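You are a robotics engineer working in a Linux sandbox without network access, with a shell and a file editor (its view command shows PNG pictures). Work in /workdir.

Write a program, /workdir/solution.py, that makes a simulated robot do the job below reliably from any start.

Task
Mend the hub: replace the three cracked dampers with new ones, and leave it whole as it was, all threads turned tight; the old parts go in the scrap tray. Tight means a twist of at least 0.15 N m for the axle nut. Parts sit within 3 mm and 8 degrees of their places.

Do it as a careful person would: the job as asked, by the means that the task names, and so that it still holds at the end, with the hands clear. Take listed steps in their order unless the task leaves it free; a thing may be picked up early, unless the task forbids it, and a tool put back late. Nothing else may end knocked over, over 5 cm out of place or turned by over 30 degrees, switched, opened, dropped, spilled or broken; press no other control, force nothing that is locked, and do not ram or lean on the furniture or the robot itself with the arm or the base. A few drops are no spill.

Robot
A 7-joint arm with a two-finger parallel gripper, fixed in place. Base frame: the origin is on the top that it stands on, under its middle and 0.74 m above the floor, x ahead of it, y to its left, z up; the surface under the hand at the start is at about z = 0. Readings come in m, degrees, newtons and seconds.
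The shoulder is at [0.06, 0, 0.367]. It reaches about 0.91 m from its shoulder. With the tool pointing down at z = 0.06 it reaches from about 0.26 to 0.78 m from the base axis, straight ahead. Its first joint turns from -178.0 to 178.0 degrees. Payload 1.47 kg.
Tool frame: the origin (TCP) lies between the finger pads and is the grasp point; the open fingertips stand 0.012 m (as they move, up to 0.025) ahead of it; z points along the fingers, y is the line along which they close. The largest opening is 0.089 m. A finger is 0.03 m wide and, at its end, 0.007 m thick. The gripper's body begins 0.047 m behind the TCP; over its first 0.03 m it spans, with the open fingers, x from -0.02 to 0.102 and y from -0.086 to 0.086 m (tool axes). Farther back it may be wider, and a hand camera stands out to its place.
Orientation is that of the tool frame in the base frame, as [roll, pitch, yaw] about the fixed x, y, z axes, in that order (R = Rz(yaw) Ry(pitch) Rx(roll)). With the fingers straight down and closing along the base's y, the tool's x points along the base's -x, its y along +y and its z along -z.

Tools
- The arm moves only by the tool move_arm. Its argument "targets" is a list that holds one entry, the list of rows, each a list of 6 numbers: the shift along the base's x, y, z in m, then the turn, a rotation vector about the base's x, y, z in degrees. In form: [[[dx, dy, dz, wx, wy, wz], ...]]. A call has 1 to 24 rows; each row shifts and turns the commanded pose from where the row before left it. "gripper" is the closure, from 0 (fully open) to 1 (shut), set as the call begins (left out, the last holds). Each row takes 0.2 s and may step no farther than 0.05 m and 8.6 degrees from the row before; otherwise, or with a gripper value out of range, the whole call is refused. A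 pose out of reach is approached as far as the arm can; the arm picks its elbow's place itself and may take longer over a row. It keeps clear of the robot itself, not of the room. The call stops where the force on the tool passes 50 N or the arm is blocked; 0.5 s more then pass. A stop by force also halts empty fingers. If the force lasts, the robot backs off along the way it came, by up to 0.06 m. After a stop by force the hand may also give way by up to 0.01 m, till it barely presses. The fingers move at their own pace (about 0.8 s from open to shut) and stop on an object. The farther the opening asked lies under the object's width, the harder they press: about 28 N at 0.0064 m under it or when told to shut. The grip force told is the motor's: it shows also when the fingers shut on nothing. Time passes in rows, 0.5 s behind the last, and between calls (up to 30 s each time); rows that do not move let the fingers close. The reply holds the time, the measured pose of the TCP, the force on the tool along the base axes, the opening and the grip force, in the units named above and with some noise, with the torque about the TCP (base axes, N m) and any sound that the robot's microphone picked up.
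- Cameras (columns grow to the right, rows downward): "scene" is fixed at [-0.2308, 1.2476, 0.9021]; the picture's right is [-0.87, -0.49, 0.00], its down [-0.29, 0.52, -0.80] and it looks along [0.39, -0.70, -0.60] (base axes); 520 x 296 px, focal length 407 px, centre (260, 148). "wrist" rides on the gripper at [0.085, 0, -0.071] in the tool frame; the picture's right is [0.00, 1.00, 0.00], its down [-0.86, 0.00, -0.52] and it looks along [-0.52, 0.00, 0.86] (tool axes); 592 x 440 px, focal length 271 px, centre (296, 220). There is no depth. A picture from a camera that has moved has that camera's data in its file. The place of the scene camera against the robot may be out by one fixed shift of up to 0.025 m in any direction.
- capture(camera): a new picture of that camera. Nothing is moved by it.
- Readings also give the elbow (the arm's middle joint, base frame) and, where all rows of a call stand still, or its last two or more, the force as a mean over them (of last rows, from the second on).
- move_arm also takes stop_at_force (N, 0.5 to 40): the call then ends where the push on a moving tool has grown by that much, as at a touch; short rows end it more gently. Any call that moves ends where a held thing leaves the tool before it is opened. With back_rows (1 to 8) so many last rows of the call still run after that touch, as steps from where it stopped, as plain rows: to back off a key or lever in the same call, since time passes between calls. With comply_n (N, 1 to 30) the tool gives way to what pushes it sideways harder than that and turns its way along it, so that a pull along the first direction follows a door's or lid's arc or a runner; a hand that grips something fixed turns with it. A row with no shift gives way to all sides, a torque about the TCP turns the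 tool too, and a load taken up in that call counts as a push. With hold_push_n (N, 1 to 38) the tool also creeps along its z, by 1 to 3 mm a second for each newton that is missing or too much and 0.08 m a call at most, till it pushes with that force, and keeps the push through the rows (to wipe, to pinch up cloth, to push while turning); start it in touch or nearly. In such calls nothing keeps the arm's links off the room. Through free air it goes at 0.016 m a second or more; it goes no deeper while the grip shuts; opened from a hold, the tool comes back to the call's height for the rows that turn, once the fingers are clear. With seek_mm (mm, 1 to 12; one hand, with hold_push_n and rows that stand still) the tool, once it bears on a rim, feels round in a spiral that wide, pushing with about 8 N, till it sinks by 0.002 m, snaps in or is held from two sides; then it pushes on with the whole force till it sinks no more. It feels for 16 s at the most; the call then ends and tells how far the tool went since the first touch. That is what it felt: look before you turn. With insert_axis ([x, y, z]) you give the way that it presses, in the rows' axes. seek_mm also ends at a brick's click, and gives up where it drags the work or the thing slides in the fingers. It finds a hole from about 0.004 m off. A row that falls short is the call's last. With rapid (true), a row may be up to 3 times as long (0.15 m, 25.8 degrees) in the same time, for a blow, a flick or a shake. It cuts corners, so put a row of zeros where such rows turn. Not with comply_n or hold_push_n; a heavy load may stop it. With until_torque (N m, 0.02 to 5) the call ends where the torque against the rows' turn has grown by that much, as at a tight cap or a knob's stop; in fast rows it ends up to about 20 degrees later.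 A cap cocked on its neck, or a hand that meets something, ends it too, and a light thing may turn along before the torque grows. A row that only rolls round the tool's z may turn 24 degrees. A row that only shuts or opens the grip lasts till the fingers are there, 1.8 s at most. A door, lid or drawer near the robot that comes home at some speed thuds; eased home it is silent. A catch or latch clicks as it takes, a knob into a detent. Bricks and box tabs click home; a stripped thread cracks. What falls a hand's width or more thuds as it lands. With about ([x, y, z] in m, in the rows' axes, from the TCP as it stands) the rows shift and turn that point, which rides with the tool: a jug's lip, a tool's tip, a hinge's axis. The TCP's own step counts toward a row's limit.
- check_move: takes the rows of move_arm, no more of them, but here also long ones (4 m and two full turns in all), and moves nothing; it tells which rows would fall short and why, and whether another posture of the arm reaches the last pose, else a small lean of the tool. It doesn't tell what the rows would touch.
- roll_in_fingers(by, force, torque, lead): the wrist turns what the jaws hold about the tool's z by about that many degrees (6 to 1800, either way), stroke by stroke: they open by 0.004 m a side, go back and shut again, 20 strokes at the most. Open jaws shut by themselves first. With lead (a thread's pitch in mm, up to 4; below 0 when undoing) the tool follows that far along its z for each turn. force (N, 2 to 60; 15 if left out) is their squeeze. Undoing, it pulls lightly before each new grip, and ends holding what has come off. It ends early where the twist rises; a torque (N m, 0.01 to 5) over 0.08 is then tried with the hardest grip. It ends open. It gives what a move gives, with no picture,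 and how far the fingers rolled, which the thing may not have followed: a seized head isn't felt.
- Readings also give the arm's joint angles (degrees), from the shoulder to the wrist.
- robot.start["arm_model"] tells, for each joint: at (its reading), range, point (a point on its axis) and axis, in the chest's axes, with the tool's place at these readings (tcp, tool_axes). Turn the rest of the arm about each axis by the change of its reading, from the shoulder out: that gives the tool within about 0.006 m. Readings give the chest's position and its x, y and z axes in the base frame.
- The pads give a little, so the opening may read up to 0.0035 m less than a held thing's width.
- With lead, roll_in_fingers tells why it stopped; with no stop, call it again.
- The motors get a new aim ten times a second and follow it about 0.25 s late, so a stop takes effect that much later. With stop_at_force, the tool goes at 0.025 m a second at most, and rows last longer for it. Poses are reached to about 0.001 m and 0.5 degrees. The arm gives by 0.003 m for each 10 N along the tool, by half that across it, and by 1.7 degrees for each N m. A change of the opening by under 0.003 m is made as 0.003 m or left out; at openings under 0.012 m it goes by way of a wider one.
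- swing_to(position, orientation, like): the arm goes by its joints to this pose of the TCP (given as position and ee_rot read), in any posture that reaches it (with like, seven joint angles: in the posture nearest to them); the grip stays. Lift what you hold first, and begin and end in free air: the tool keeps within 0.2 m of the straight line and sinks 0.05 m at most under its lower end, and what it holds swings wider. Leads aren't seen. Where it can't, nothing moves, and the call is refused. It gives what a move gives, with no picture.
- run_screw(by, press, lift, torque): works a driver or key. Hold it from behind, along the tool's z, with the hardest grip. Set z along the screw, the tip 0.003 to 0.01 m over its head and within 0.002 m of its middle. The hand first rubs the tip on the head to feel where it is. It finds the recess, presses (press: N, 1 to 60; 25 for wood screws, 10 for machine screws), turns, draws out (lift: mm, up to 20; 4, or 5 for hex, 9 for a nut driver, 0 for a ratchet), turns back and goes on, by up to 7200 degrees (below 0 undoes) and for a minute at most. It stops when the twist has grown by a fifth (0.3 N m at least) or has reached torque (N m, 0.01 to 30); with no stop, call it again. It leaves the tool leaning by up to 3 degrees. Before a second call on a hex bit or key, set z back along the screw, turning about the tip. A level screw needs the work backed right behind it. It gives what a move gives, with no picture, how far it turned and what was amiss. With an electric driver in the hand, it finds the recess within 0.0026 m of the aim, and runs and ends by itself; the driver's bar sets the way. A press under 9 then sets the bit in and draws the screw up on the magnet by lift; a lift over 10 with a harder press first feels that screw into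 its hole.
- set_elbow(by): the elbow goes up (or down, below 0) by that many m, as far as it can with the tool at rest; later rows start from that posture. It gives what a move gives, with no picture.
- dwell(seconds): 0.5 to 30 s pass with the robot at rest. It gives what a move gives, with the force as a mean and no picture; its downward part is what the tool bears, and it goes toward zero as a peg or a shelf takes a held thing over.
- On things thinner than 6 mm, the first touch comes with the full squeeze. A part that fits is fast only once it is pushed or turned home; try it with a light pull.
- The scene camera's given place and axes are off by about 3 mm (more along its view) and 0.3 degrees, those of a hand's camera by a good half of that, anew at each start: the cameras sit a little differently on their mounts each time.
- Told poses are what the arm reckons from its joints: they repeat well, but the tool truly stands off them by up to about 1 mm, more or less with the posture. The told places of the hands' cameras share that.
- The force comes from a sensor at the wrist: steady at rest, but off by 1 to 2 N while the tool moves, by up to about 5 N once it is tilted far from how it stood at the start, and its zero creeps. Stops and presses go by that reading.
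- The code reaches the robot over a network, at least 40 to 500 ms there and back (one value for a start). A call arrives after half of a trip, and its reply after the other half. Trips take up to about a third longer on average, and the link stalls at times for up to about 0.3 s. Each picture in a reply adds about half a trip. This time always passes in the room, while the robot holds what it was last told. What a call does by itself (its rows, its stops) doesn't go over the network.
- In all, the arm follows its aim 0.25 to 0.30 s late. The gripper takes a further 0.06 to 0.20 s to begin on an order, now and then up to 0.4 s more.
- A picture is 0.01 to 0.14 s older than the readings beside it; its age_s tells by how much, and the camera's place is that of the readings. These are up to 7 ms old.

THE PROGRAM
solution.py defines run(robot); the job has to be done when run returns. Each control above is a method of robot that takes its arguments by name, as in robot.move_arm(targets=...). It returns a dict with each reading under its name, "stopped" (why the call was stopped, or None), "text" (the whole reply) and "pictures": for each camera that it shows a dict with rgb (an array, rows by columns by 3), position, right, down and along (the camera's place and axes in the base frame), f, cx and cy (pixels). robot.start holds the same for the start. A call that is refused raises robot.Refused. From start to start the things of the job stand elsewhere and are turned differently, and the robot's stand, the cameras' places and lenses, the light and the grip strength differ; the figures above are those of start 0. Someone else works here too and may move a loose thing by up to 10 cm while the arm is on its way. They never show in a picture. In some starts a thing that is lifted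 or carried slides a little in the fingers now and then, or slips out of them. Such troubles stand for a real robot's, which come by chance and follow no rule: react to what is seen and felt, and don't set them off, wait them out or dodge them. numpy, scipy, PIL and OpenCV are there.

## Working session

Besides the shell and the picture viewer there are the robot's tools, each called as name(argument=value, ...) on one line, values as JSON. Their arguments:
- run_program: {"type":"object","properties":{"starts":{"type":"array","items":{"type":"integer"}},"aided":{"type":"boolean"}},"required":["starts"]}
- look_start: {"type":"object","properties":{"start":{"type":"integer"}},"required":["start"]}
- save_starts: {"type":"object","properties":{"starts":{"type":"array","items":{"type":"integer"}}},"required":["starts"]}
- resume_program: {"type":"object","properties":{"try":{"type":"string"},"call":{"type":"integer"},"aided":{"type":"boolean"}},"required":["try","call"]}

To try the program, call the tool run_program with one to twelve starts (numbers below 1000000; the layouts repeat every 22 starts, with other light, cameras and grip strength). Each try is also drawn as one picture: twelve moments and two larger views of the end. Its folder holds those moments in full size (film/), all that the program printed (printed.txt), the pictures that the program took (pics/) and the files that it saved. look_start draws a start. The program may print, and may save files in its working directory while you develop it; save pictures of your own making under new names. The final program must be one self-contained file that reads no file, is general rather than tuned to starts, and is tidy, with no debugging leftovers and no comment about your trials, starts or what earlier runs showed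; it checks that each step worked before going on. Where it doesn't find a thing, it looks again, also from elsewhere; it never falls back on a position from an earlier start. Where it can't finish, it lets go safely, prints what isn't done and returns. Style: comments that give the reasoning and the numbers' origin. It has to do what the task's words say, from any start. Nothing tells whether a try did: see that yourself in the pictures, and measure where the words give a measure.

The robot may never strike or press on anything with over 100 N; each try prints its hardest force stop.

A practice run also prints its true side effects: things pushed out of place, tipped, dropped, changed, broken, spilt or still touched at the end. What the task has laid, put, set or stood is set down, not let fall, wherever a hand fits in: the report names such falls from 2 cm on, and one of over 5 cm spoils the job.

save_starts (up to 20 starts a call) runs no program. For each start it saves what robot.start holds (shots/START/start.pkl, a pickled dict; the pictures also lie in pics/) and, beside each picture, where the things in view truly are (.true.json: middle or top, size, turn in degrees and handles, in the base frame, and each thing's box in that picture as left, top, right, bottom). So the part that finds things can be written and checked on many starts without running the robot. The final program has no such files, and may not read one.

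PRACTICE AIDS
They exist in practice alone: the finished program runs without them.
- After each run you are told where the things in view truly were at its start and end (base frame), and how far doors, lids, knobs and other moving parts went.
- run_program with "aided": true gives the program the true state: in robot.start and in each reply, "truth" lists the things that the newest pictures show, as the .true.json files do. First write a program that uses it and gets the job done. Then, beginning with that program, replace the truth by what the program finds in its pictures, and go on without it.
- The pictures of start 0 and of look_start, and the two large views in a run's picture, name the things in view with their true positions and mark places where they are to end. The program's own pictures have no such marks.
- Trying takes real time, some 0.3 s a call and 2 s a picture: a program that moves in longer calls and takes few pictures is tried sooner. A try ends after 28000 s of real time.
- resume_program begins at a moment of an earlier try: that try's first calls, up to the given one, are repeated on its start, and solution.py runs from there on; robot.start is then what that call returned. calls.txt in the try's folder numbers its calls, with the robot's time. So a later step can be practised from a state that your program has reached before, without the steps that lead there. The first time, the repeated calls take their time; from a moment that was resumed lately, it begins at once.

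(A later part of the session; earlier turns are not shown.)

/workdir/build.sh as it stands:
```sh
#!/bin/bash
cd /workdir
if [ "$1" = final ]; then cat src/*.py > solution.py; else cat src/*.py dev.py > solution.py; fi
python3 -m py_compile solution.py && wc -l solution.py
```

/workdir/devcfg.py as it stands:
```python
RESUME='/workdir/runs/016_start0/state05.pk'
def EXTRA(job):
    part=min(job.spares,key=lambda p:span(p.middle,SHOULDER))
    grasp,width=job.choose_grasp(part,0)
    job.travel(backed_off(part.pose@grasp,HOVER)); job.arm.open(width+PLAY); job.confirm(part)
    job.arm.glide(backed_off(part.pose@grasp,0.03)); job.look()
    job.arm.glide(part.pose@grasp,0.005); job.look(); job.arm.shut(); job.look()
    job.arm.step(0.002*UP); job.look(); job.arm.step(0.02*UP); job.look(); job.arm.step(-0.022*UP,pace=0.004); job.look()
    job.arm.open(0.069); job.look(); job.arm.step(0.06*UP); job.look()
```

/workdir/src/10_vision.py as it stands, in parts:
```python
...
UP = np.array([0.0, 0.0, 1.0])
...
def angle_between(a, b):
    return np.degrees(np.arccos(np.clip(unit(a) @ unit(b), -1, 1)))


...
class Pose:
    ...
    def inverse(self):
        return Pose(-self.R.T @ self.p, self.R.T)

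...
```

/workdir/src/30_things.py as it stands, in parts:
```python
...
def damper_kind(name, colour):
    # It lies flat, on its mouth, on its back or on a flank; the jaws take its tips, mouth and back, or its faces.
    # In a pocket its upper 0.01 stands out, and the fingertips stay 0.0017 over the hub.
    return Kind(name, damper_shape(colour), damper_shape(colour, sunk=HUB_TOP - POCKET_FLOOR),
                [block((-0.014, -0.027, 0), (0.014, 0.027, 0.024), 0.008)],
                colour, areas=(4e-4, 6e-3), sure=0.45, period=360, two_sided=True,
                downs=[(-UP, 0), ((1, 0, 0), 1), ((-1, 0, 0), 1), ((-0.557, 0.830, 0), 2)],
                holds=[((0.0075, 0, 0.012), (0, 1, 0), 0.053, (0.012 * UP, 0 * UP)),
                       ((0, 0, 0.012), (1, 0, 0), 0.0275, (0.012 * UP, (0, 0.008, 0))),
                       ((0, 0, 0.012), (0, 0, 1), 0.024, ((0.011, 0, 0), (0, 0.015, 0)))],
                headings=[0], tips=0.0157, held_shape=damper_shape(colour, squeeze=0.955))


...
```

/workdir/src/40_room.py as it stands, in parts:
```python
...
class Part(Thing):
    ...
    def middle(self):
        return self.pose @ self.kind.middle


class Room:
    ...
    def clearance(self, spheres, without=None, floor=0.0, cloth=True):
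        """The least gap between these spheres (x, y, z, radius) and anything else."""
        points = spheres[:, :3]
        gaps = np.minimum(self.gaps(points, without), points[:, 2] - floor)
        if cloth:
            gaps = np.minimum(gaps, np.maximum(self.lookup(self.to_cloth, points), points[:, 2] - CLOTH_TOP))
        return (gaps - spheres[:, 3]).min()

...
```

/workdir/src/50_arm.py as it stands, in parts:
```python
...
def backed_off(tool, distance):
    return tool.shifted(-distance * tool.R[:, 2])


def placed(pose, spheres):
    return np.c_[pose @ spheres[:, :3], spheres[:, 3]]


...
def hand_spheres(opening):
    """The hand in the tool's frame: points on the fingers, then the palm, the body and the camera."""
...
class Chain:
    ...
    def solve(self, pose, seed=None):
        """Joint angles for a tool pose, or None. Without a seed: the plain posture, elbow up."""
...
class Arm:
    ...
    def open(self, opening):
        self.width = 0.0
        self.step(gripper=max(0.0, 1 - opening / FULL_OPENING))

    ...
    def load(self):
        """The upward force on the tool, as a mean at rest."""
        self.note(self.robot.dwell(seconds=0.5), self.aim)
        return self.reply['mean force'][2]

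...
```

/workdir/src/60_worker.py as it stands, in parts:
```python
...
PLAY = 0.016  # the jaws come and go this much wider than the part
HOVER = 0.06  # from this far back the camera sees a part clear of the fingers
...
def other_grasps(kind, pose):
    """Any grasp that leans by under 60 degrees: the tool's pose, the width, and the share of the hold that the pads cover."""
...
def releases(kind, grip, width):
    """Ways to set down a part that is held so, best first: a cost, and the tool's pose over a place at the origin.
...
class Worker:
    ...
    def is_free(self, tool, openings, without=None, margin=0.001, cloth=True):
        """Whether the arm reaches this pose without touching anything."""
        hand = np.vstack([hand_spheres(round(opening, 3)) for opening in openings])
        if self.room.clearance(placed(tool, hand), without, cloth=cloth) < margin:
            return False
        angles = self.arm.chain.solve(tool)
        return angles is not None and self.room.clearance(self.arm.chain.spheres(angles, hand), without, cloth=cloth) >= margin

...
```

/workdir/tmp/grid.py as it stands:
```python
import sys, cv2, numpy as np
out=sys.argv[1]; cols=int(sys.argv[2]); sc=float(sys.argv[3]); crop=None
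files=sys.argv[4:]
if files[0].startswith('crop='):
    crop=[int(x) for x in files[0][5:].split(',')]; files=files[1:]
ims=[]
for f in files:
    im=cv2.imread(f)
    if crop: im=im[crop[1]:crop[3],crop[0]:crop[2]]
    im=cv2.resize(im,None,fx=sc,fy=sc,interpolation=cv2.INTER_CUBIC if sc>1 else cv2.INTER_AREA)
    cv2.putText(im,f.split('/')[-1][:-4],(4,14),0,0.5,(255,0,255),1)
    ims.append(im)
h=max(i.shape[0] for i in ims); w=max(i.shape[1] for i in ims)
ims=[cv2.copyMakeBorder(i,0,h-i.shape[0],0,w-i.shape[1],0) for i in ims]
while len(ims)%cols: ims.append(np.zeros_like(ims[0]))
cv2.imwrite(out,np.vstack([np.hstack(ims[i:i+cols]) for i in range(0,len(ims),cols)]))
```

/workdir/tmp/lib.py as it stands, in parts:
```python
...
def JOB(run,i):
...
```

```bash
cd /workdir; sed -i 's/squeeze=0.955/squeeze=0.97/' src/30_things.py; cat > tmp/t5.py <<'E'
exec(open('/workdir/tmp/lib.py').read())
job=JOB('017',14); part=job.spares[2]; kind=part.kind
print(part.middle,part.pose.R.round(2),job.board.pose.inverse()@part.middle, job.board.pose.yaw)
import collections; C=collections.Counter(); t=time.time()
for tool,width,share in other_grasps(kind,part.pose):
    hand=placed(tool,hand_spheres(width)); key=(width,round(angle_between(tool.R[:,2],-UP)/10)*10,'out' if tool.R[:2,2]@part.middle[:2]>0 else 'in','cam up' if tool.R[2,0]>0 else 'cam dn')
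    if (hand[:,2]-hand[:,3]).min()<=0.001: C[key+('floor',)]+=1; continue
    if job.arm.chain.solve(tool) is None: C[key+('reach',)]+=1; continue
    h=np.vstack([hand_spheres(width),hand_spheres(round(width+PLAY,3))])
    if job.room.clearance(placed(tool,h),part,cloth=False)<0.001: C[key+('hit',)]+=1; continue
    r=releases(kind,tool.inverse()@part.pose,width)
    ok=[job.is_free(backed_off(tool,b),(width,width+PLAY),part,cloth=False) for b in (0,HOVER,HOVER/3)]
    C[key+(str(ok),r and round(r[0][0]))]+=1
for k in sorted(C,key=str): print(k,C[k])
E
python3 tmp/t5.py
```

```text
[0.84372203 0.26299531 0.0138    ] [[ 0.    0.71  0.71]
 [ 0.    0.71 -0.71]
 [-1.    0.   -0.  ]] [ 0.07779852 -0.13918649  0.0138    ] 50.449999999999996
(0.024, 0, 'in', 'cam dn', 'reach') 28
(0.024, 10, 'in', 'cam dn', 'floor') 2
(0.024, 10, 'in', 'cam dn', 'reach') 15
(0.024, 10, 'in', 'cam up', 'floor') 2
(0.024, 10, 'in', 'cam up', 'reach') 15
(0.024, 10, 'out', 'cam dn', 'floor') 2
(0.024, 10, 'out', 'cam dn', 'reach') 15
(0.024, 10, 'out', 'cam up', 'floor') 2
(0.024, 10, 'out', 'cam up', 'reach') 15
(0.024, 20, 'in', 'cam dn', 'floor') 6
(0.024, 20, 'in', 'cam dn', 'reach') 10
(0.024, 20, 'in', 'cam up', 'floor') 6
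(0.024, 20, 'in', 'cam up', 'reach') 10
(0.024, 20, 'out', 'cam dn', 'floor') 6
(0.024, 20, 'out', 'cam dn', 'reach') 10
(0.024, 20, 'out', 'cam up', 'floor') 6
(0.024, 20, 'out', 'cam up', 'reach') 10
(0.024, 30, 'in', 'cam dn', 'floor') 10
(0.024, 30, 'in', 'cam dn', 'reach') 9
(0.024, 30, 'in', 'cam up', 'floor') 10
(0.024, 30, 'in', 'cam up', 'reach') 9
(0.024, 30, 'out', 'cam dn', 'floor') 10
(0.024, 30, 'out', 'cam dn', 'reach') 9
(0.024, 30, 'out', 'cam up', 'floor') 10
(0.024, 30, 'out', 'cam up', 'reach') 9
(0.024, 40, 'in', 'cam dn', 'floor') 11
(0.024, 40, 'in', 'cam dn', 'reach') 8
(0.024, 40, 'in', 'cam up', 'floor') 11
(0.024, 40, 'in', 'cam up', 'reach') 8
(0.024, 40, 'out', 'cam dn', 'floor') 11
(0.024, 40, 'out', 'cam dn', 'hit') 4
(0.024, 40, 'out', 'cam dn', 'reach') 4
(0.024, 40, 'out', 'cam up', 'floor') 11
(0.024, 40, 'out', 'cam up', 'hit') 4
(0.024, 40, 'out', 'cam up', 'reach') 4
(0.024, 50, 'in', 'cam dn', 'floor') 19
(0.024, 50, 'in', 'cam up', 'floor') 14
(0.024, 50, 'in', 'cam up', 'reach') 5
(0.024, 50, 'out', 'cam dn', 'floor') 19
(0.024, 50, 'out', 'cam up', 'floor') 14
(0.024, 50, 'out', 'cam up', 'hit') 5
(0.053, 0, 'out', 'cam dn', 'floor') 10
(0.053, 0, 'out', 'cam dn', 'reach') 8
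(0.053, 0, 'out', 'cam up', 'floor') 10
(0.053, 0, 'out', 'cam up', 'reach') 8
(0.053, 10, 'in', 'cam dn', 'floor') 15
(0.053, 10, 'in', 'cam dn', 'reach') 3
(0.053, 10, 'in', 'cam up', 'floor') 15
(0.053, 10, 'in', 'cam up', 'reach') 3
(0.053, 10, 'out', 'cam dn', 'floor') 15
(0.053, 10, 'out', 'cam dn', 'reach') 3
(0.053, 10, 'out', 'cam up', 'floor') 15
(0.053, 10, 'out', 'cam up', 'reach') 3
(0.053, 20, 'in', 'cam dn', 'floor') 17
(0.053, 20, 'in', 'cam dn', 'reach') 1
(0.053, 20, 'in', 'cam up', 'floor') 17
(0.053, 20, 'in', 'cam up', 'reach') 1
(0.053, 20, 'out', 'cam dn', 'floor') 17
(0.053, 20, 'out', 'cam dn', 'reach') 1
(0.053, 20, 'out', 'cam up', 'floor') 17
(0.053, 20, 'out', 'cam up', 'reach') 1
(0.053, 30, 'in', 'cam dn', 'floor') 18
(0.053, 30, 'in', 'cam dn', 'reach') 1
(0.053, 30, 'in', 'cam up', 'floor') 18
(0.053, 30, 'in', 'cam up', 'reach') 1
(0.053, 30, 'out', 'cam dn', 'floor') 21
(0.053, 30, 'out', 'cam up', 'floor') 21
(0.053, 40, 'in', 'cam dn', 'floor') 21
(0.053, 40, 'in', 'cam up', 'floor') 21
(0.053, 40, 'out', 'cam dn', 'floor') 21
(0.053, 40, 'out', 'cam up', 'floor') 21
(0.053, 50, 'in', 'cam dn', 'floor') 23
(0.053, 50, 'in', 'cam up', 'floor') 22
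(0.053, 50, 'in', 'cam up', 'reach') 1
(0.053, 50, 'out', 'cam dn', 'floor') 23
(0.053, 50, 'out', 'cam up', 'floor') 22
(0.053, 50, 'out', 'cam up', 'reach') 1
```

```bash
cd /workdir; echo "STOP_AFTER=4" > devcfg.py; ./build.sh
```

```text
1735 solution.py
```

run_program(starts=[1,3,4,5,6,7,8,9,10,11], aided=true)

```text
start 1: the program ran to its end; ended at 34 s after 160 calls; force stops 0; side effects: none; picture: runs/020_start1/film.png
truly, at the start (base frame, m): rear hub middle [0.394, -0.223, 0.066], turned 130.0 degrees; rear sprocket middle [0.394, -0.223, 0.077], turned -140.0 degrees; spacer collar middle [0.394, -0.223, 0.106], turned 130.0 degrees; new damper middle [0.636, -0.254, 0.021], turned 23.0 degrees; new damper middle [0.571, -0.238, 0.021], turned -35.0 degrees; new damper middle [0.696, -0.385, 0.021], turned -131.0 degrees; axle nut middle [0.394, -0.223, 0.12], turned 130.0 degrees; hub scrap top [0.183, -0.293, 0.004], turned -179.0 degrees; leaflet middle [0.434, -0.526, 0.133], turned -177.0 degrees; scrap tray middle [0.183, -0.293, 0.018], turned -179.0 degrees
truly, at the end (base frame, m): rear hub middle [0.394, -0.223, 0.066], turned 130.0 degrees; rear sprocket middle [0.394, -0.223, 0.077], turned -140.0 degrees; spacer collar middle [0.394, -0.223, 0.106], turned 130.0 degrees; new damper middle [0.636, -0.254, 0.021], turned 23.0 degrees; new damper middle [0.571, -0.238, 0.021], turned -35.0 degrees; new damper middle [0.696, -0.385, 0.021], turned -131.0 degrees; axle nut middle [0.394, -0.223, 0.12], turned 130.0 degrees; hub scrap top [0.183, -0.293, 0.004], turned -179.0 degrees
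STOPPED at step 0 find the things : there is no clear way
#1 REFUSED swing_to; #1 REFUSED swing_to; #1 REFUSED swing_to; #1 REFUSED swing_to; #1 REFUSED swing_to; #1 REFUSED swing_to; #1 REFUSED swing_to; #1 REFUSED swing_to; #1 REFUSED swing_to; #1 REFUSED swing_to; #1 REFUSED swing_to; #1 REFUSED swing_to; #1 REFUSED swing_to; #1 REFUSED swing_to; #1 REFUSED swing_to; #1 REFUSED swing_to; #2 REFUSED swing_to; #3 REFUSED swing_to; #4 REFUSED swing_to; #5 REFUSED swing_to; #6 REFUSED swing_to; #7 REFUSED swing_to; #8 REFUSED swing_to; #9 REFUSED swing_to; 11s #9 travel: there is no clear way; #10 REFUSED swing_to; #10 REFUSED swing_to; #10 REFUSED swing_to; #10 REFUSED swing_to; #10 REFUSED swing_to; #10 REFUSED swing_to; #10 REFUSED swing_to; #10 REFUSED swing_to; #10 REFUSED swing_to; #10 REFUSED swing_to; #10 REFUSED swing_to; #10 REFUSED swing_to; #10 REFUSED swing_to; #10 REFUSED swing_to; #10 REFUSED swing_to; #10 REFUSED swing_to; #10 RE

start 3: the program ran to its end; ended at 42 s after 183 calls; force stops 0; side effects: none; picture: runs/020_start3/film.png
truly, at the start (base frame, m): rear hub middle [0.209, -0.49, 0.066], turned 140.0 degrees; rear sprocket middle [0.209, -0.49, 0.077], turned -130.0 degrees; spacer collar middle [0.209, -0.49, 0.106], turned 140.0 degrees; new damper middle [0.358, -0.522, 0.021], turned -101.0 degrees; new damper middle [0.414, -0.622, 0.021], turned 140.0 degrees; new damper middle [0.317, -0.653, 0.021], turned 54.0 degrees; axle nut middle [0.209, -0.49, 0.12], turned 140.0 degrees; hub scrap top [0.081, -0.301, 0.004], turned 142.0 degrees; leaflet middle [-0.037, -0.587, 0.133], turned 130.0 degrees
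truly, at the end (base frame, m): rear hub middle [0.209, -0.49, 0.066], turned 140.0 degrees; rear sprocket middle [0.209, -0.49, 0.077], turned -130.0 degrees; spacer collar middle [0.209, -0.49, 0.106], turned 140.0 degrees; new damper middle [0.358, -0.522, 0.021], turned -101.0 degrees; new damper middle [0.414, -0.622, 0.021], turned 140.0 degrees; new damper middle [0.317, -0.653, 0.021], turned 54.0 degrees; axle nut middle [0.209, -0.49, 0.12], turned 140.0 degrees; hub scrap top [0.081, -0.301, 0.004], turned 142.0 degrees
STOPPED at step 0 find the things : there is no clear way
#4 REFUSED swing_to; #4 REFUSED swing_to; #4 REFUSED swing_to; #4 REFUSED swing_to; #4 REFUSED swing_to; #4 REFUSED swing_to; #4 REFUSED swing_to; #4 REFUSED swing_to; #4 REFUSED swing_to; #4 REFUSED swing_to; #4 REFUSED swing_to; #4 REFUSED swing_to; #4 REFUSED swing_to; #4 REFUSED swing_to; #4 REFUSED swing_to; #4 REFUSED swing_to; #4 REFUSED swing_to; #4 REFUSED swing_to; #4 REFUSED swing_to; #4 REFUSED swing_to; #4 REFUSED swing_to; #5 REFUSED swing_to; #6 REFUSED swing_to; #7 REFUSED swing_to; 8s #7 travel: there is no clear way; #10 REFUSED swing_to; #10 REFUSED swing_to; #10 REFUSED swing_to; #10 REFUSED swing_to; #10 REFUSED swing_to; #10 REFUSED swing_to; #10 REFUSED swing_to; #10 REFUSED swing_to; #10 REFUSED swing_to; #10 REFUSED swing_to; #10 REFUSED swing_to; #10 REFUSED swing_to; #10 REFUSED swing_to; #10 REFUSED swing_to; #10 REFUSED swing_to; #10 REFUSED swing_to; #10 REF

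start 4: the program ran to its end; ended at 49 s after 30 calls; force stops 0; side effects: none; picture: runs/020_start4/film.png
truly, at the start (base frame, m): rear hub middle [0.561, 0.104, 0.066], turned -154.0 degrees; rear sprocket middle [0.561, 0.104, 0.077], turned -64.0 degrees; spacer collar middle [0.561, 0.104, 0.106], turned -154.0 degrees; new damper middle [0.783, 0.329, 0.021], turned -66.0 degrees; new damper middle [0.643, 0.259, 0.021], turned -167.0 degrees; new damper middle [0.707, 0.338, 0.021], turned 161.0 degrees; axle nut middle [0.561, 0.104, 0.12], turned -154.0 degrees; hub scrap top [0.378, -0.011, 0.004], turned -139.0 degrees; scrap tray middle [0.378, -0.011, 0.018], turned -139.0 degrees
truly, at the end (base frame, m): rear hub middle [0.561, 0.104, 0.066], turned -154.0 degrees; rear sprocket middle [0.561, 0.104, 0.077], turned -64.0 degrees; spacer collar middle [0.561, 0.104, 0.106], turned -154.0 degrees; new damper middle [0.783, 0.329, 0.021], turned -66.0 degrees; new damper middle [0.643, 0.259, 0.021], turned -167.0 degrees; new damper middle [0.707, 0.338, 0.021], turned 161.0 degrees; axle nut middle [0.561, 0.104, 0.12], turned -154.0 degrees; parts board middle [0.714, 0.307, 0.005], turned -135.0 degrees; leaflet middle [0.773, -0.036, 0.133], turned -137.0 degrees; duster middle [0.86, 0.493, 0.019], its own corners [[0.849, 0.587, 0.029], [0.848, 0.512, 0.001], [0.79, 0.482, 0.001], [0.963, 0.494, 0.001]], 28% lying open; scrap tray middle [0.378, -0.011, 0.018], turned -139.0 degrees

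start 5: the program ran to its end; ended at 60 s after 30 calls; force stops 0; side effects: none; picture: runs/020_start5/film.png
truly, at the start (base frame, m): rear hub middle [0.363, 0.488, 0.066], turned -69.0 degrees; rear sprocket middle [0.363, 0.488, 0.077], turned 21.0 degrees; spacer collar middle [0.363, 0.488, 0.106], turned -69.0 degrees; new damper middle [0.294, 0.785, 0.021], turned -105.0 degrees; new damper middle [0.331, 0.618, 0.021], turned 138.0 degrees; new damper middle [0.239, 0.707, 0.021], turned 155.0 degrees; axle nut middle [0.363, 0.488, 0.12], turned -69.0 degrees; hub scrap top [0.275, 0.258, 0.004], turned -89.0 degrees; scrap tray middle [0.275, 0.258, 0.018], turned -89.0 degrees; leaflet middle [0.575, 0.49, 0.133], turned -90.0 degrees
truly, at the end (base frame, m): rear hub middle [0.363, 0.488, 0.066], turned -69.0 degrees; rear sprocket middle [0.363, 0.488, 0.077], turned 21.0 degrees; spacer collar middle [0.363, 0.488, 0.106], turned -69.0 degrees; new damper middle [0.294, 0.785, 0.021], turned -105.0 degrees; new damper middle [0.331, 0.618, 0.021], turned 138.0 degrees; new damper middle [0.239, 0.707, 0.021], turned 155.0 degrees; axle nut middle [0.363, 0.488, 0.12], turned -69.0 degrees; hub scrap top [0.275, 0.258, 0.004], turned -89.0 degrees; parts board middle [0.285, 0.707, 0.005], turned -93.0 degrees; leaflet middle [0.575, 0.49, 0.133], turned -90.0 degrees; scrap tray middle [0.275, 0.258, 0.018], turned -89.0 degrees

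start 6: the program ran to its end; ended at 23 s after 160 calls; force stops 0; side effects: none; picture: runs/020_start6/film.png
truly, at the start (base frame, m): rear hub middle [0.398, -0.376, 0.066], turned 180.0 degrees; rear sprocket middle [0.398, -0.376, 0.077], turned -90.0 degrees; spacer collar middle [0.398, -0.376, 0.106], turned 180.0 degrees; new damper middle [0.57, -0.248, 0.021], turned -18.0 degrees; new damper middle [0.641, -0.26, 0.021], turned 26.0 degrees; new damper middle [0.499, -0.287, 0.021], turned 2.0 degrees; axle nut middle [0.398, -0.376, 0.12], turned 180.0 degrees; hub scrap top [0.183, -0.265, 0.004], turned 176.0 degrees; leaflet middle [0.396, -0.572, 0.133], turned 179.0 degrees; scrap tray middle [0.183, -0.265, 0.018], turned 176.0 degrees
truly, at the end (base frame, m): rear hub middle [0.398, -0.376, 0.066], turned 180.0 degrees; rear sprocket middle [0.398, -0.376, 0.077], turned -90.0 degrees; spacer collar middle [0.398, -0.376, 0.106], turned 180.0 degrees; new damper middle [0.57, -0.248, 0.021], turned -18.0 degrees; new damper middle [0.641, -0.26, 0.021], turned 26.0 degrees; new damper middle [0.499, -0.287, 0.021], turned 2.0 degrees; axle nut middle [0.398, -0.376, 0.12], turned 180.0 degrees; hub scrap top [0.183, -0.265, 0.004], turned 176.0 degrees
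STOPPED at step 0 find the things : there is no clear way
#1 REFUSED swing_to; #1 REFUSED swing_to; #1 REFUSED swing_to; #1 REFUSED swing_to; #1 REFUSED swing_to; #1 REFUSED swing_to; #1 REFUSED swing_to; #1 REFUSED swing_to; #1 REFUSED swing_to; #1 REFUSED swing_to; #1 REFUSED swing_to; #1 REFUSED swing_to; #1 REFUSED swing_to; #1 REFUSED swing_to; #1 REFUSED swing_to; #1 REFUSED swing_to; #2 REFUSED swing_to; #3 REFUSED swing_to; #4 REFUSED swing_to; #5 REFUSED swing_to; #6 REFUSED swing_to; #7 REFUSED swing_to; #8 REFUSED swing_to; #9 REFUSED swing_to; 9s #9 travel: there is no clear way; #10 REFUSED swing_to; #10 REFUSED swing_to; #10 REFUSED swing_to; #10 REFUSED swing_to; #10 REFUSED swing_to; #10 REFUSED swing_to; #10 REFUSED swing_to; #10 REFUSED swing_to; #10 REFUSED swing_to; #10 REFUSED swing_to; #10 REFUSED swing_to; #10 REFUSED swing_to; #10 REFUSED swing_to; #10 REFUSED swing_to; #10 REFUSED swing_to; #10 REFUSED swing_to; #10 REF

start 7: the program ran to its end; ended at 7 s after 7 calls; force stops 0; side effects: none; picture: runs/020_start7/film.png
truly, at the start (base frame, m): rear hub middle [0.396, -0.342, 0.066], turned 174.0 degrees; rear sprocket middle [0.396, -0.342, 0.077], turned -96.0 degrees; spacer collar middle [0.396, -0.342, 0.106], turned 174.0 degrees; new damper middle [0.516, -0.232, 0.021], turned -51.0 degrees; new damper middle [0.599, -0.321, 0.021], turned -19.0 degrees; new damper middle [0.699, -0.322, 0.021], turned 103.0 degrees; axle nut middle [0.396, -0.342, 0.12], turned 174.0 degrees; hub scrap top [0.165, -0.292, 0.004], turned -173.0 degrees
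truly, at the end (base frame, m): rear hub middle [0.396, -0.342, 0.066], turned 174.0 degrees; rear sprocket middle [0.396, -0.342, 0.077], turned -96.0 degrees; spacer collar middle [0.396, -0.342, 0.106], turned 174.0 degrees; new damper middle [0.516, -0.232, 0.021], turned -51.0 degrees; new damper middle [0.599, -0.321, 0.021], turned -19.0 degrees; new damper middle [0.699, -0.322, 0.021], turned 103.0 degrees; axle nut middle [0.396, -0.342, 0.12], turned 174.0 degrees; hub scrap top [0.165, -0.292, 0.004], turned -173.0 degrees
STOPPED at step 0 find the things : there is no clear way
0s #0 travel: there is no clear way; 1s #1 travel: there is no clear way; 2s #2 travel: there is no clear way; 3s #3 travel: there is no clear way; 4s #4 travel: there is no clear way; 4s #5 travel: there is no clear way

start 8: the program ran to its end; ended at 49 s after 30 calls; force stops 0; side effects: none; picture: runs/020_start8/film.png
truly, at the start (base frame, m): rear hub middle [0.266, 0.447, 0.066], turned -95.0 degrees; rear sprocket middle [0.266, 0.447, 0.077], turned -5.0 degrees; spacer collar middle [0.266, 0.447, 0.106], turned -95.0 degrees; new damper middle [0.368, 0.718, 0.014], turned 112.0 degrees; new damper middle [0.213, 0.721, 0.021], turned -83.0 degrees; new damper middle [0.264, 0.655, 0.021], turned -33.0 degrees; axle nut middle [0.266, 0.447, 0.12], turned -95.0 degrees; hub scrap top [0.218, 0.26, 0.004], turned -89.0 degrees; scrap tray middle [0.218, 0.26, 0.018], turned -89.0 degrees; parts board middle [0.233, 0.649, 0.005], turned -88.0 degrees; leaflet middle [0.465, 0.325, 0.133], turned -91.0 degrees
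truly, at the end (base frame, m): rear hub middle [0.266, 0.447, 0.066], turned -95.0 degrees; rear sprocket middle [0.266, 0.447, 0.077], turned -5.0 degrees; spacer collar middle [0.266, 0.447, 0.106], turned -95.0 degrees; new damper middle [0.368, 0.718, 0.014], turned 112.0 degrees; new damper middle [0.213, 0.721, 0.021], turned -83.0 degrees; new damper middle [0.264, 0.655, 0.021], turned -33.0 degrees; axle nut middle [0.266, 0.447, 0.12], turned -95.0 degrees; hub scrap top [0.218, 0.26, 0.004], turned -89.0 degrees; parts board middle [0.233, 0.649, 0.005], turned -88.0 degrees; duster middle [0.209, 0.907, 0.019], its own corners [[0.134, 0.965, 0.029], [0.187, 0.912, 0.001], [0.167, 0.849, 0.001], [0.281, 0.98, 0.001]], 28% lying open; leaflet middle [0.465, 0.325, 0.133], turned -91.0 degrees

start 9: the program ran to its end; ended at 60 s after 160 calls; force stops 0; side effects: none; picture: runs/020_start9/film.png
truly, at the start (base frame, m): rear hub middle [0.252, -0.525, 0.066], turned -110.0 degrees; rear sprocket middle [0.252, -0.525, 0.077], turned -20.0 degrees; spacer collar middle [0.252, -0.525, 0.106], turned -110.0 degrees; new damper middle [0.312, -0.219, 0.021], turned -68.0 degrees; new damper middle [0.272, -0.28, 0.021], turned 85.0 degrees; new damper middle [0.197, -0.38, 0.021], turned -46.0 degrees; axle nut middle [0.252, -0.525, 0.12], turned -110.0 degrees; hub scrap top [0.278, -0.733, 0.004], turned -87.0 degrees; parts board middle [0.285, -0.278, 0.005], turned -94.0 degrees
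truly, at the end (base frame, m): rear hub middle [0.252, -0.525, 0.066], turned -110.0 degrees; rear sprocket middle [0.252, -0.525, 0.077], turned -20.0 degrees; new damper middle [0.312, -0.219, 0.021], turned -68.0 degrees; new damper middle [0.272, -0.28, 0.021], turned 85.0 degrees; new damper middle [0.197, -0.38, 0.021], turned -46.0 degrees; axle nut middle [0.252, -0.525, 0.12], turned -110.0 degrees; hub scrap top [0.278, -0.733, 0.004], turned -87.0 degrees
STOPPED at step 0 find the things : there is no clear way
#1 REFUSED swing_to; #1 REFUSED swing_to; #1 REFUSED swing_to; #1 REFUSED swing_to; #1 REFUSED swing_to; #1 REFUSED swing_to; #1 REFUSED swing_to; #1 REFUSED swing_to; #1 REFUSED swing_to; #1 REFUSED swing_to; #1 REFUSED swing_to; #1 REFUSED swing_to; #1 REFUSED swing_to; #1 REFUSED swing_to; #1 REFUSED swing_to; #1 REFUSED swing_to; #2 REFUSED swing_to; #3 REFUSED swing_to; #4 REFUSED swing_to; #5 REFUSED swing_to; #6 REFUSED swing_to; #7 REFUSED swing_to; #8 REFUSED swing_to; #9 REFUSED swing_to; 16s #9 travel: there is no clear way; #10 REFUSED swing_to; #10 REFUSED swing_to; #10 REFUSED swing_to; #10 REFUSED swing_to; #10 REFUSED swing_to; #10 REFUSED swing_to; #10 REFUSED swing_to; #10 REFUSED swing_to; #10 REFUSED swing_to; #10 REFUSED swing_to; #10 REFUSED swing_to; #10 REFUSED swing_to; #10 REFUSED swing_to; #10 REFUSED swing_to; #10 REFUSED swing_to; #10 REFUSED swing_to; #10 RE

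start 10: the program ran to its end; ended at 114 s after 184 calls; force stops 0; side effects: none; picture: runs/020_start10/film.png
truly, at the start (base frame, m): rear hub middle [0.191, -0.486, 0.066], turned 165.0 degrees; rear sprocket middle [0.191, -0.486, 0.077], turned -105.0 degrees; spacer collar middle [0.191, -0.486, 0.106], turned 165.0 degrees; new damper middle [0.313, -0.635, 0.021], turned 115.0 degrees; new damper middle [0.343, -0.756, 0.021], turned 159.0 degrees; new damper middle [0.151, -0.687, 0.018], turned 76.0 degrees; axle nut middle [0.191, -0.486, 0.12], turned 165.0 degrees; hub scrap top [0.002, -0.36, 0.004], turned 137.0 degrees
truly, at the end (base frame, m): rear hub middle [0.191, -0.486, 0.066], turned 165.0 degrees; rear sprocket middle [0.191, -0.486, 0.077], turned -105.0 degrees; spacer collar middle [0.191, -0.486, 0.106], turned 165.0 degrees; new damper middle [0.313, -0.635, 0.021], turned 115.0 degrees; new damper middle [0.343, -0.756, 0.021], turned 159.0 degrees; new damper middle [0.151, -0.687, 0.018], turned 76.0 degrees; axle nut middle [0.191, -0.486, 0.12], turned 165.0 degrees; hub scrap top [0.002, -0.36, 0.004], turned 137.0 degrees
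STOPPED at step 0 find the things : there is no clear way
#5 REFUSED swing_to; #5 REFUSED swing_to; #5 REFUSED swing_to; #5 REFUSED swing_to; #5 REFUSED swing_to; #5 REFUSED swing_to; #5 REFUSED swing_to; #5 REFUSED swing_to; #5 REFUSED swing_to; #5 REFUSED swing_to; #5 REFUSED swing_to; #5 REFUSED swing_to; #5 REFUSED swing_to; #5 REFUSED swing_to; #5 REFUSED swing_to; #5 REFUSED swing_to; #5 REFUSED swing_to; #5 REFUSED swing_to; #5 REFUSED swing_to; #5 REFUSED swing_to; #5 REFUSED swing_to; #6 REFUSED swing_to; #7 REFUSED swing_to; #8 REFUSED swing_to; 23s #8 travel: there is no clear way; #11 REFUSED swing_to; #11 REFUSED swing_to; #11 REFUSED swing_to; #11 REFUSED swing_to; #11 REFUSED swing_to; #11 REFUSED swing_to; #11 REFUSED swing_to; #11 REFUSED swing_to; #11 REFUSED swing_to; #11 REFUSED swing_to; #11 REFUSED swing_to; #11 REFUSED swing_to; #11 REFUSED swing_to; #11 REFUSED swing_to; #11 REFUSED swing_to; #11 REFUSED swing_to; #11 RE

start 11: the program ran to its end; ended at 67 s after 182 calls; force stops 0; side effects: none; picture: runs/020_start11/film.png
truly, at the start (base frame, m): rear hub middle [0.26, 0.339, 0.066], turned -95.0 degrees; rear sprocket middle [0.26, 0.339, 0.077], turned -5.0 degrees; spacer collar middle [0.26, 0.339, 0.106], turned -95.0 degrees; new damper middle [0.243, 0.556, 0.021], turned 117.0 degrees; new damper middle [0.23, 0.627, 0.021], turned 53.0 degrees; new damper middle [0.296, 0.486, 0.021], turned -177.0 degrees; axle nut middle [0.26, 0.339, 0.12], turned -95.0 degrees; hub scrap top [0.209, 0.144, 0.004], turned -93.0 degrees
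truly, at the end (base frame, m): rear hub middle [0.26, 0.339, 0.066], turned -95.0 degrees; rear sprocket middle [0.26, 0.339, 0.077], turned -5.0 degrees; spacer collar middle [0.26, 0.339, 0.106], turned -95.0 degrees; new damper middle [0.243, 0.556, 0.021], turned 117.0 degrees; new damper middle [0.23, 0.627, 0.021], turned 53.0 degrees; new damper middle [0.296, 0.486, 0.021], turned -177.0 degrees; axle nut middle [0.26, 0.339, 0.12], turned -95.0 degrees; hub scrap top [0.209, 0.144, 0.004], turned -93.0 degrees
STOPPED at step 0 find the things : there is no clear way
#3 REFUSED swing_to; #3 REFUSED swing_to; #3 REFUSED swing_to; #3 REFUSED swing_to; #3 REFUSED swing_to; #3 REFUSED swing_to; #3 REFUSED swing_to; #3 REFUSED swing_to; #3 REFUSED swing_to; #3 REFUSED swing_to; #3 REFUSED swing_to; #3 REFUSED swing_to; #3 REFUSED swing_to; #3 REFUSED swing_to; #3 REFUSED swing_to; #3 REFUSED swing_to; #3 REFUSED swing_to; #3 REFUSED swing_to; #3 REFUSED swing_to; #3 REFUSED swing_to; #3 REFUSED swing_to; #4 REFUSED swing_to; #5 REFUSED swing_to; #6 REFUSED swing_to; 12s #6 travel: there is no clear way; #9 REFUSED swing_to; #9 REFUSED swing_to; #9 REFUSED swing_to; #9 REFUSED swing_to; #9 REFUSED swing_to; #9 REFUSED swing_to; #9 REFUSED swing_to; #9 REFUSED swing_to; #9 REFUSED swing_to; #9 REFUSED swing_to; #9 REFUSED swing_to; #9 REFUSED swing_to; #9 REFUSED swing_to; #9 REFUSED swing_to; #9 REFUSED swing_to; #9 REFUSED swing_to; #9 REFUSED swing_to; #
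```

```bash
cd /workdir; for s in 1 3 6 7 9 10 11; do echo == $s; grep -v capture runs/020_start$s/log.txt | grep -E "REFUSED|swing|MISH|move_arm" | cut -c1-400 | sed -E 's/([0-9]\.[0-9]{2})[0-9]+/\1/g' | awk '{k=$3 $4; if (k!=p || $3!="REFUSEDx" && $3!="REFUSED") print; p=k}' | head -5 | cut -c1-260; python3 - <<E
import pickle,gzip
st=pickle.load(gzip.open('/workdir/runs/020_start$s/state00.pk'))['start']; print(st['position'],st['ee_rot'],st['joint angles'])
E
done; python3 - <<E
import pickle,gzip
st=pickle.load(gzip.open('/workdir/runs/020_start1/state00.pk'))['start']; print(st['arm_model']['range']); print(st['text'])
E
```

```text
== 1
   1.1    1      . move_arm d=2x [ 0.  0. 70.] [0. 0. 0.] -> [ 306.9 -378.9  394. ] e [-0.2  0.   0.4] F [0.1, 0.0, 0.2] Mz -0.01 w 0.08 ff 0.0 
   1.1    1      REFUSED swing_to it found no way there; nothing moved {'position': [0.26, -0.30, 0.5], 'orientation': [180.0, -34.99, -56.88], 'like': [-56.87, -47.52, 0.01, 141.29, -0.00, 51.23, 0.03]}
   4.0    2      . move_arm d=1x [ 0.   0.  16.4] [0. 0. 0.] -> [ 306.6 -378.7  409.8] e [-0.5  0.2 -0.2] F [0.1, 0.0, 0.1] Mz 0.0 w 0.08 ff 0.1 
   4.0    2      REFUSED swing_to it found no way there; nothing moved {'position': [0.26, -0.30, 0.5], 'orientation': [180.0, -34.99, -56.88], 'like': [-56.87, -47.52, 0.01, 141.29, -0.00, 51.23, 0.03]}
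   5.0    3      . move_arm d=1x [ 0.  0. 20.] [0. 0. 0.] -> [ 306.7 -378.7  429.7] e [-0.4  0.2 -0.3] F [-0.1, 0.1, 0.0] Mz 0.0 w 0.08 ff 0.0 
[0.3071, -0.3789, 0.3236] [-180.0, 0.0, 180.0] [-58.8, -2.9, 1.8, 120.9, 0.1, 62.1, 123.0]
== 3
   2.1    1      . swing_to dq=2 q=[-110, -48, -2, 142, -2, 51, 2] -> [ -79.8 -342.   500. ] e [0.2 0.5 0. ] F [0.3, 0.4, -0.2] Mz 0.01 w 0.08 ff 0.1 
   3.4    3      . swing_to dq=1 q=[-108, -48, -1, 141, -2, 51, 2] -> [ -67.2 -347.4  500.1] e [-0.2  0.1  0.1] F [0.3, 0.2, 0.0] Mz 0.01 w 0.08 ff 0.0 
   3.4    4      REFUSED swing_to it found no way there; nothing moved {'position': [0.15, -0.35, 0.5], 'orientation': [180.0, -34.99, -75.07], 'like': [-75.07, -47.48, 0.00, 141.24, -0.01, 51.23, 0.01]}
   6.2    5      . move_arm d=1x [ 0.  0. 10.] [0. 0. 0.] -> [ -67.2 -347.2  509.1] e [-0.2  0.3 -0.9] F [0.7, 0.2, -0.1] Mz -0.04 w 0.08 ff 0.1 
   6.2    5      REFUSED swing_to it found no way there; nothing moved {'position': [0.15, -0.35, 0.51], 'orientation': [180.0, -34.99, -75.07], 'like': [-75.07, -47.11, 0.00, 139.41, -0.01, 52.70, 0.01]}
[-0.1133, -0.4241, 0.4044] [-179.9, 0.1, 179.9] [-113.6, -4.1, 1.3, 108.8, 0.2, 75.3, 67.7]
== 6
   1.0    1      . move_arm d=2x [ 0.  0. 80.] [0. 0. 0.] -> [ 210.8 -482.8  396.9] e [-0.1 -0.1 -0.6] F [0.1, -0.2, -0.1] Mz -0.01 w 0.08 ff 0.1 
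   1.0    1      REFUSED swing_to it found no way there; nothing moved {'position': [0.17, -0.35, 0.5], 'orientation': [180.0, -35.0, -72.63], 'like': [-72.64, -47.52, -0.00, 141.26, -0.00, 51.26, -0.01]}
   2.8    2      . move_arm d=1x [ 0.   0.  12.5] [0. 0. 0.] -> [ 210.9 -482.3  410.2] e [0.  0.4 0.2] F [0.2, 0.0, -0.1] Mz 0.01 w 0.08 ff 0.0 
   2.8    2      REFUSED swing_to it found no way there; nothing moved {'position': [0.17, -0.35, 0.5], 'orientation': [180.0, -35.0, -72.63], 'like': [-72.64, -47.52, -0.00, 141.26, -0.00, 51.26, -0.01]}
   3.7    3      . move_arm d=1x [ 0.  0. 20.] [0. 0. 0.] -> [ 210.9 -482.3  429. ] e [ 0.   0.4 -1. ] F [0.5, -0.2, 0.1] Mz 0.0 w 0.08 ff 0.1 
[0.2109, -0.4827, 0.3175] [180.0, 0.0, -180.0] [-69.2, 7.4, -3.6, 109.7, 0.5, 62.9, 107.0]
== 7
   0.0    0      MISHAP there is no clear way
   0.9    1    . move_arm gripper=0.0 d=1x [0. 0. 0.] [0. 0. 0.] -> [462.6 -17.1 326.5] e [0. 0. 0.] F [0.01, -0.01, -0.01] Mz 0.0 w 0.08 ff 0.0 
   0.9    1      MISHAP there is no clear way
   1.8    2    . move_arm gripper=0.0 d=1x [0. 0. 0.] [0. 0. 0.] -> [462.6 -17.1 326.5] e [0. 0. 0.] F [-0.01, -0.02, -0.04] Mz 0.0 w 0.08 ff 0.1 
   1.8    2      MISHAP there is no clear way
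[0.4626, -0.0171, 0.3265] [-180.0, 0.0, -180.0] [86.0, 60.0, -113.1, 125.6, 52.8, 89.1, 134.4]
== 9
   1.1    1      . move_arm d=2x [ 0.  0. 65.] [0. 0. 0.] -> [ 218.3 -366.   393.5] e [-0.3  0.6 -0.3] F [-0.1, 0.2, -0.1] Mz -0.02 w 0.08 ff 0.0 
   1.1    1      REFUSED swing_to it found no way there; nothing moved {'position': [0.20, -0.33, 0.5], 'orientation': [180.0, -35.0, -66.60], 'like': [-66.60, -47.56, -0.00, 141.32, -0.00, 51.23, 0.00]}
   7.0    2      . move_arm d=1x [ 0.   0.  16.2] [0. 0. 0.] -> [ 218.6 -366.3  410.7] e [0.  0.3 0.7] F [0.2, 0.1, -0.1] Mz 0.0 w 0.08 ff 0.1 
   7.0    2      REFUSED swing_to it found no way there; nothing moved {'position': [0.20, -0.33, 0.5], 'orientation': [180.0, -35.0, -66.60], 'like': [-66.60, -47.56, -0.00, 141.32, -0.00, 51.23, 0.00]}
   8.3    3      . move_arm d=1x [ 0.  0. 20.] [0. 0. 0.] -> [ 218.4 -366.2  429.9] e [-0.2  0.4 -0.1] F [-0.1, -0.3, -0.1] Mz -0.02 w 0.08 ff 0.0 
[0.2186, -0.3666, 0.3288] [180.0, 0.0, 180.0] [-71.7, -13.4, 4.8, 130.7, 1.2, 62.6, 112.3]
== 10
   1.2    1      . move_arm d=2x [ 0.  0. 55.] [0. 0. 0.] -> [ 399.4 -232.8  397.2] e [-0.2  0.1  0.3] F [0.4, 0.0, 0.2] Mz 0.0 w 0.08 ff 0.0 
   5.1    2      . swing_to dq=0 q=[-34, -48, 0, 141, -1, 51, 1] -> [ 364.5 -209.4  499.6] e [-0.6 -0.1 -0.4] F [0.3, -0.3, 0.1] Mz 0.01 w 0.08 ff 0.1 
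   8.8    4      . swing_to dq=2 q=[-110, -47, -2, 141, -2, 51, 2] -> [ -78.3 -343.7  499.7] e [-0.3 -0.4 -0.3] F [0.1, 0.2, 0.0] Mz 0.01 w 0.08 ff 0.1 
   8.8    5      REFUSED swing_to it found no way there; nothing moved {'position': [0.14, -0.36, 0.5], 'orientation': [-179.99, -35.0, -76.90], 'like': [-76.92, -47.49, -0.01, 141.26, 0.00, 51.22, -0.03]}
  20.1    6      . move_arm d=1x [ 0.  0. 10.] [0. 0. 0.] -> [ -77.9 -343.6  509.2] e [ 0.1 -0.3 -0.8] F [-0.1, -0.1, 0.1] Mz -0.01 w 0.08 ff 0.0 
[0.3996, -0.2329, 0.3419] [179.9, 0.0, -180.0] [-40.7, -11.5, 5.8, 126.7, 1.3, 64.9, 144.5]
== 11
   1.2    1      . move_arm d=2x [ 0.  0. 50.] [0. 0. 0.] -> [-68.6 451.2 396.7] e [ 0.2 -0.4  0.3] F [0.1, -0.2, -0.1] Mz 0.0 w 0.08 ff 0.0 
   3.6    2      . swing_to dq=2 q=[104, -48, 2, 141, 2, 52, -2] -> [-41.7 355.2 500.4] e [-0.2 -0.6  0.4] F [-0.9, 0.8, -0.8] Mz -0.05 w 0.08 ff 0.0 
   3.6    3      REFUSED swing_to it found no way there; nothing moved {'position': [-0.12, 0.32, 0.5], 'orientation': [180.0, -35.0, 120.00], 'like': [119.97, -47.50, -0.04, 141.26, 0.00, 51.25, -0.04]}
   9.5    4      . move_arm d=1x [ 0.  0. 10.] [0. 0. 0.] -> [-41.7 355.3 510.3] e [-0.2 -0.5  0.3] F [-0.7, 1.1, -0.8] Mz -0.04 w 0.08 ff 0.0 
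   9.5    4      REFUSED swing_to it found no way there; nothing moved {'position': [-0.12, 0.32, 0.51], 'orientation': [180.0, -35.0, 120.00], 'like': [119.97, -47.13, -0.03, 139.42, 0.00, 52.71, -0.04]}
[-0.0688, 0.4516, 0.3464] [180.0, -0.1, 179.9] [100.2, -0.7, 5.6, 114.5, 0.2, 66.2, -74.1]
[[-175.0, 175.0], [-116.0, 118.0], [-175.0, 175.0], [-3.0, 181.0], [-175.0, 175.0], [-95.0, 178.0], [-175.0, 175.0]]
t: 0.0
position: [0.3071, -0.3789, 0.3236]
ee_rot: [-180.0, 0.0, 180.0]
force: [0.0, 0.0, 0.0]
moment: [0.0, 0.0, 0.0]
grip_width: 0.0887
finger_force: 0.1
joint angles: [-58.8, -2.9, 1.8, 120.9, 0.1, 62.1, 123.0]
elbow: [0.081, -0.031, 0.662]
chest position: [-0.0001, -0.0001, 0.3672]
chest axes: [[1.0, 0.0, 0.0], [0.0, 1.0, 0.0], [0.0, 0.0, 1.0]]
```

```bash
cd /workdir; python3 tmp/grid.py tmp/a.png 2 1.5 runs/020_start1/pics/000_scene.png runs/020_start7/pics/000_scene.png runs/020_start9/pics/000_scene.png runs/020_start11/pics/000_scene.png runs/020_start3/pics/000_scene.png runs/020_start10/pics/000_scene.png; for s in 1 7 9 11 3 10; do cat runs/020_start$s/pics/000_scene.json | tr -d ' \n' | cut -c1-250; echo; done
```

```text
{"position":[1.341,0.5019,0.5333],"right":[-0.6269,0.7791,0.0],"down":[0.2143,0.1724,-0.9614],"along":[-0.7491,-0.6027,-0.2751],"f":406.6,"cx":260.0,"cy":148.0,"age_s":0.086}

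{"position":[0.9949,-0.0513,0.7775],"right":[-0.3714,0.9285,0.0],"down":[0.6725,0.269,-0.6894],"along":[-0.6401,-0.2561,-0.7244],"f":353.8,"cx":260.0,"cy":148.0,"age_s":0.123}

{"position":[-0.4828,-1.2023,0.8779],"right":[0.6488,-0.761,0.0],"down":[-0.4419,-0.3768,-0.8141],"along":[0.6195,0.5282,-0.5807],"f":406.6,"cx":260.0,"cy":148.0,"age_s":0.049}

{"position":[-0.0426,0.9965,0.6637],"right":[-0.9348,-0.3552,0.0],"down":[-0.2164,0.5694,-0.7931],"along":[0.2817,-0.7414,-0.6091],"f":341.5,"cx":260.0,"cy":148.0,"age_s":0.024}

{"position":[0.8882,-0.7164,1.1197],"right":[0.4299,0.9029,0.0],"down":[0.7044,-0.3354,-0.6256],"along":[-0.5649,0.2689,-0.7801],"f":406.6,"cx":260.0,"cy":148.0,"age_s":0.047}

{"position":[0.9273,-0.6618,0.6272],"right":[0.2724,0.9622,0.0],"down":[0.5122,-0.145,-0.8465],"along":[-0.8145,0.2306,-0.5323],"f":383.5,"cx":260.0,"cy":148.0,"age_s":0.04}
```

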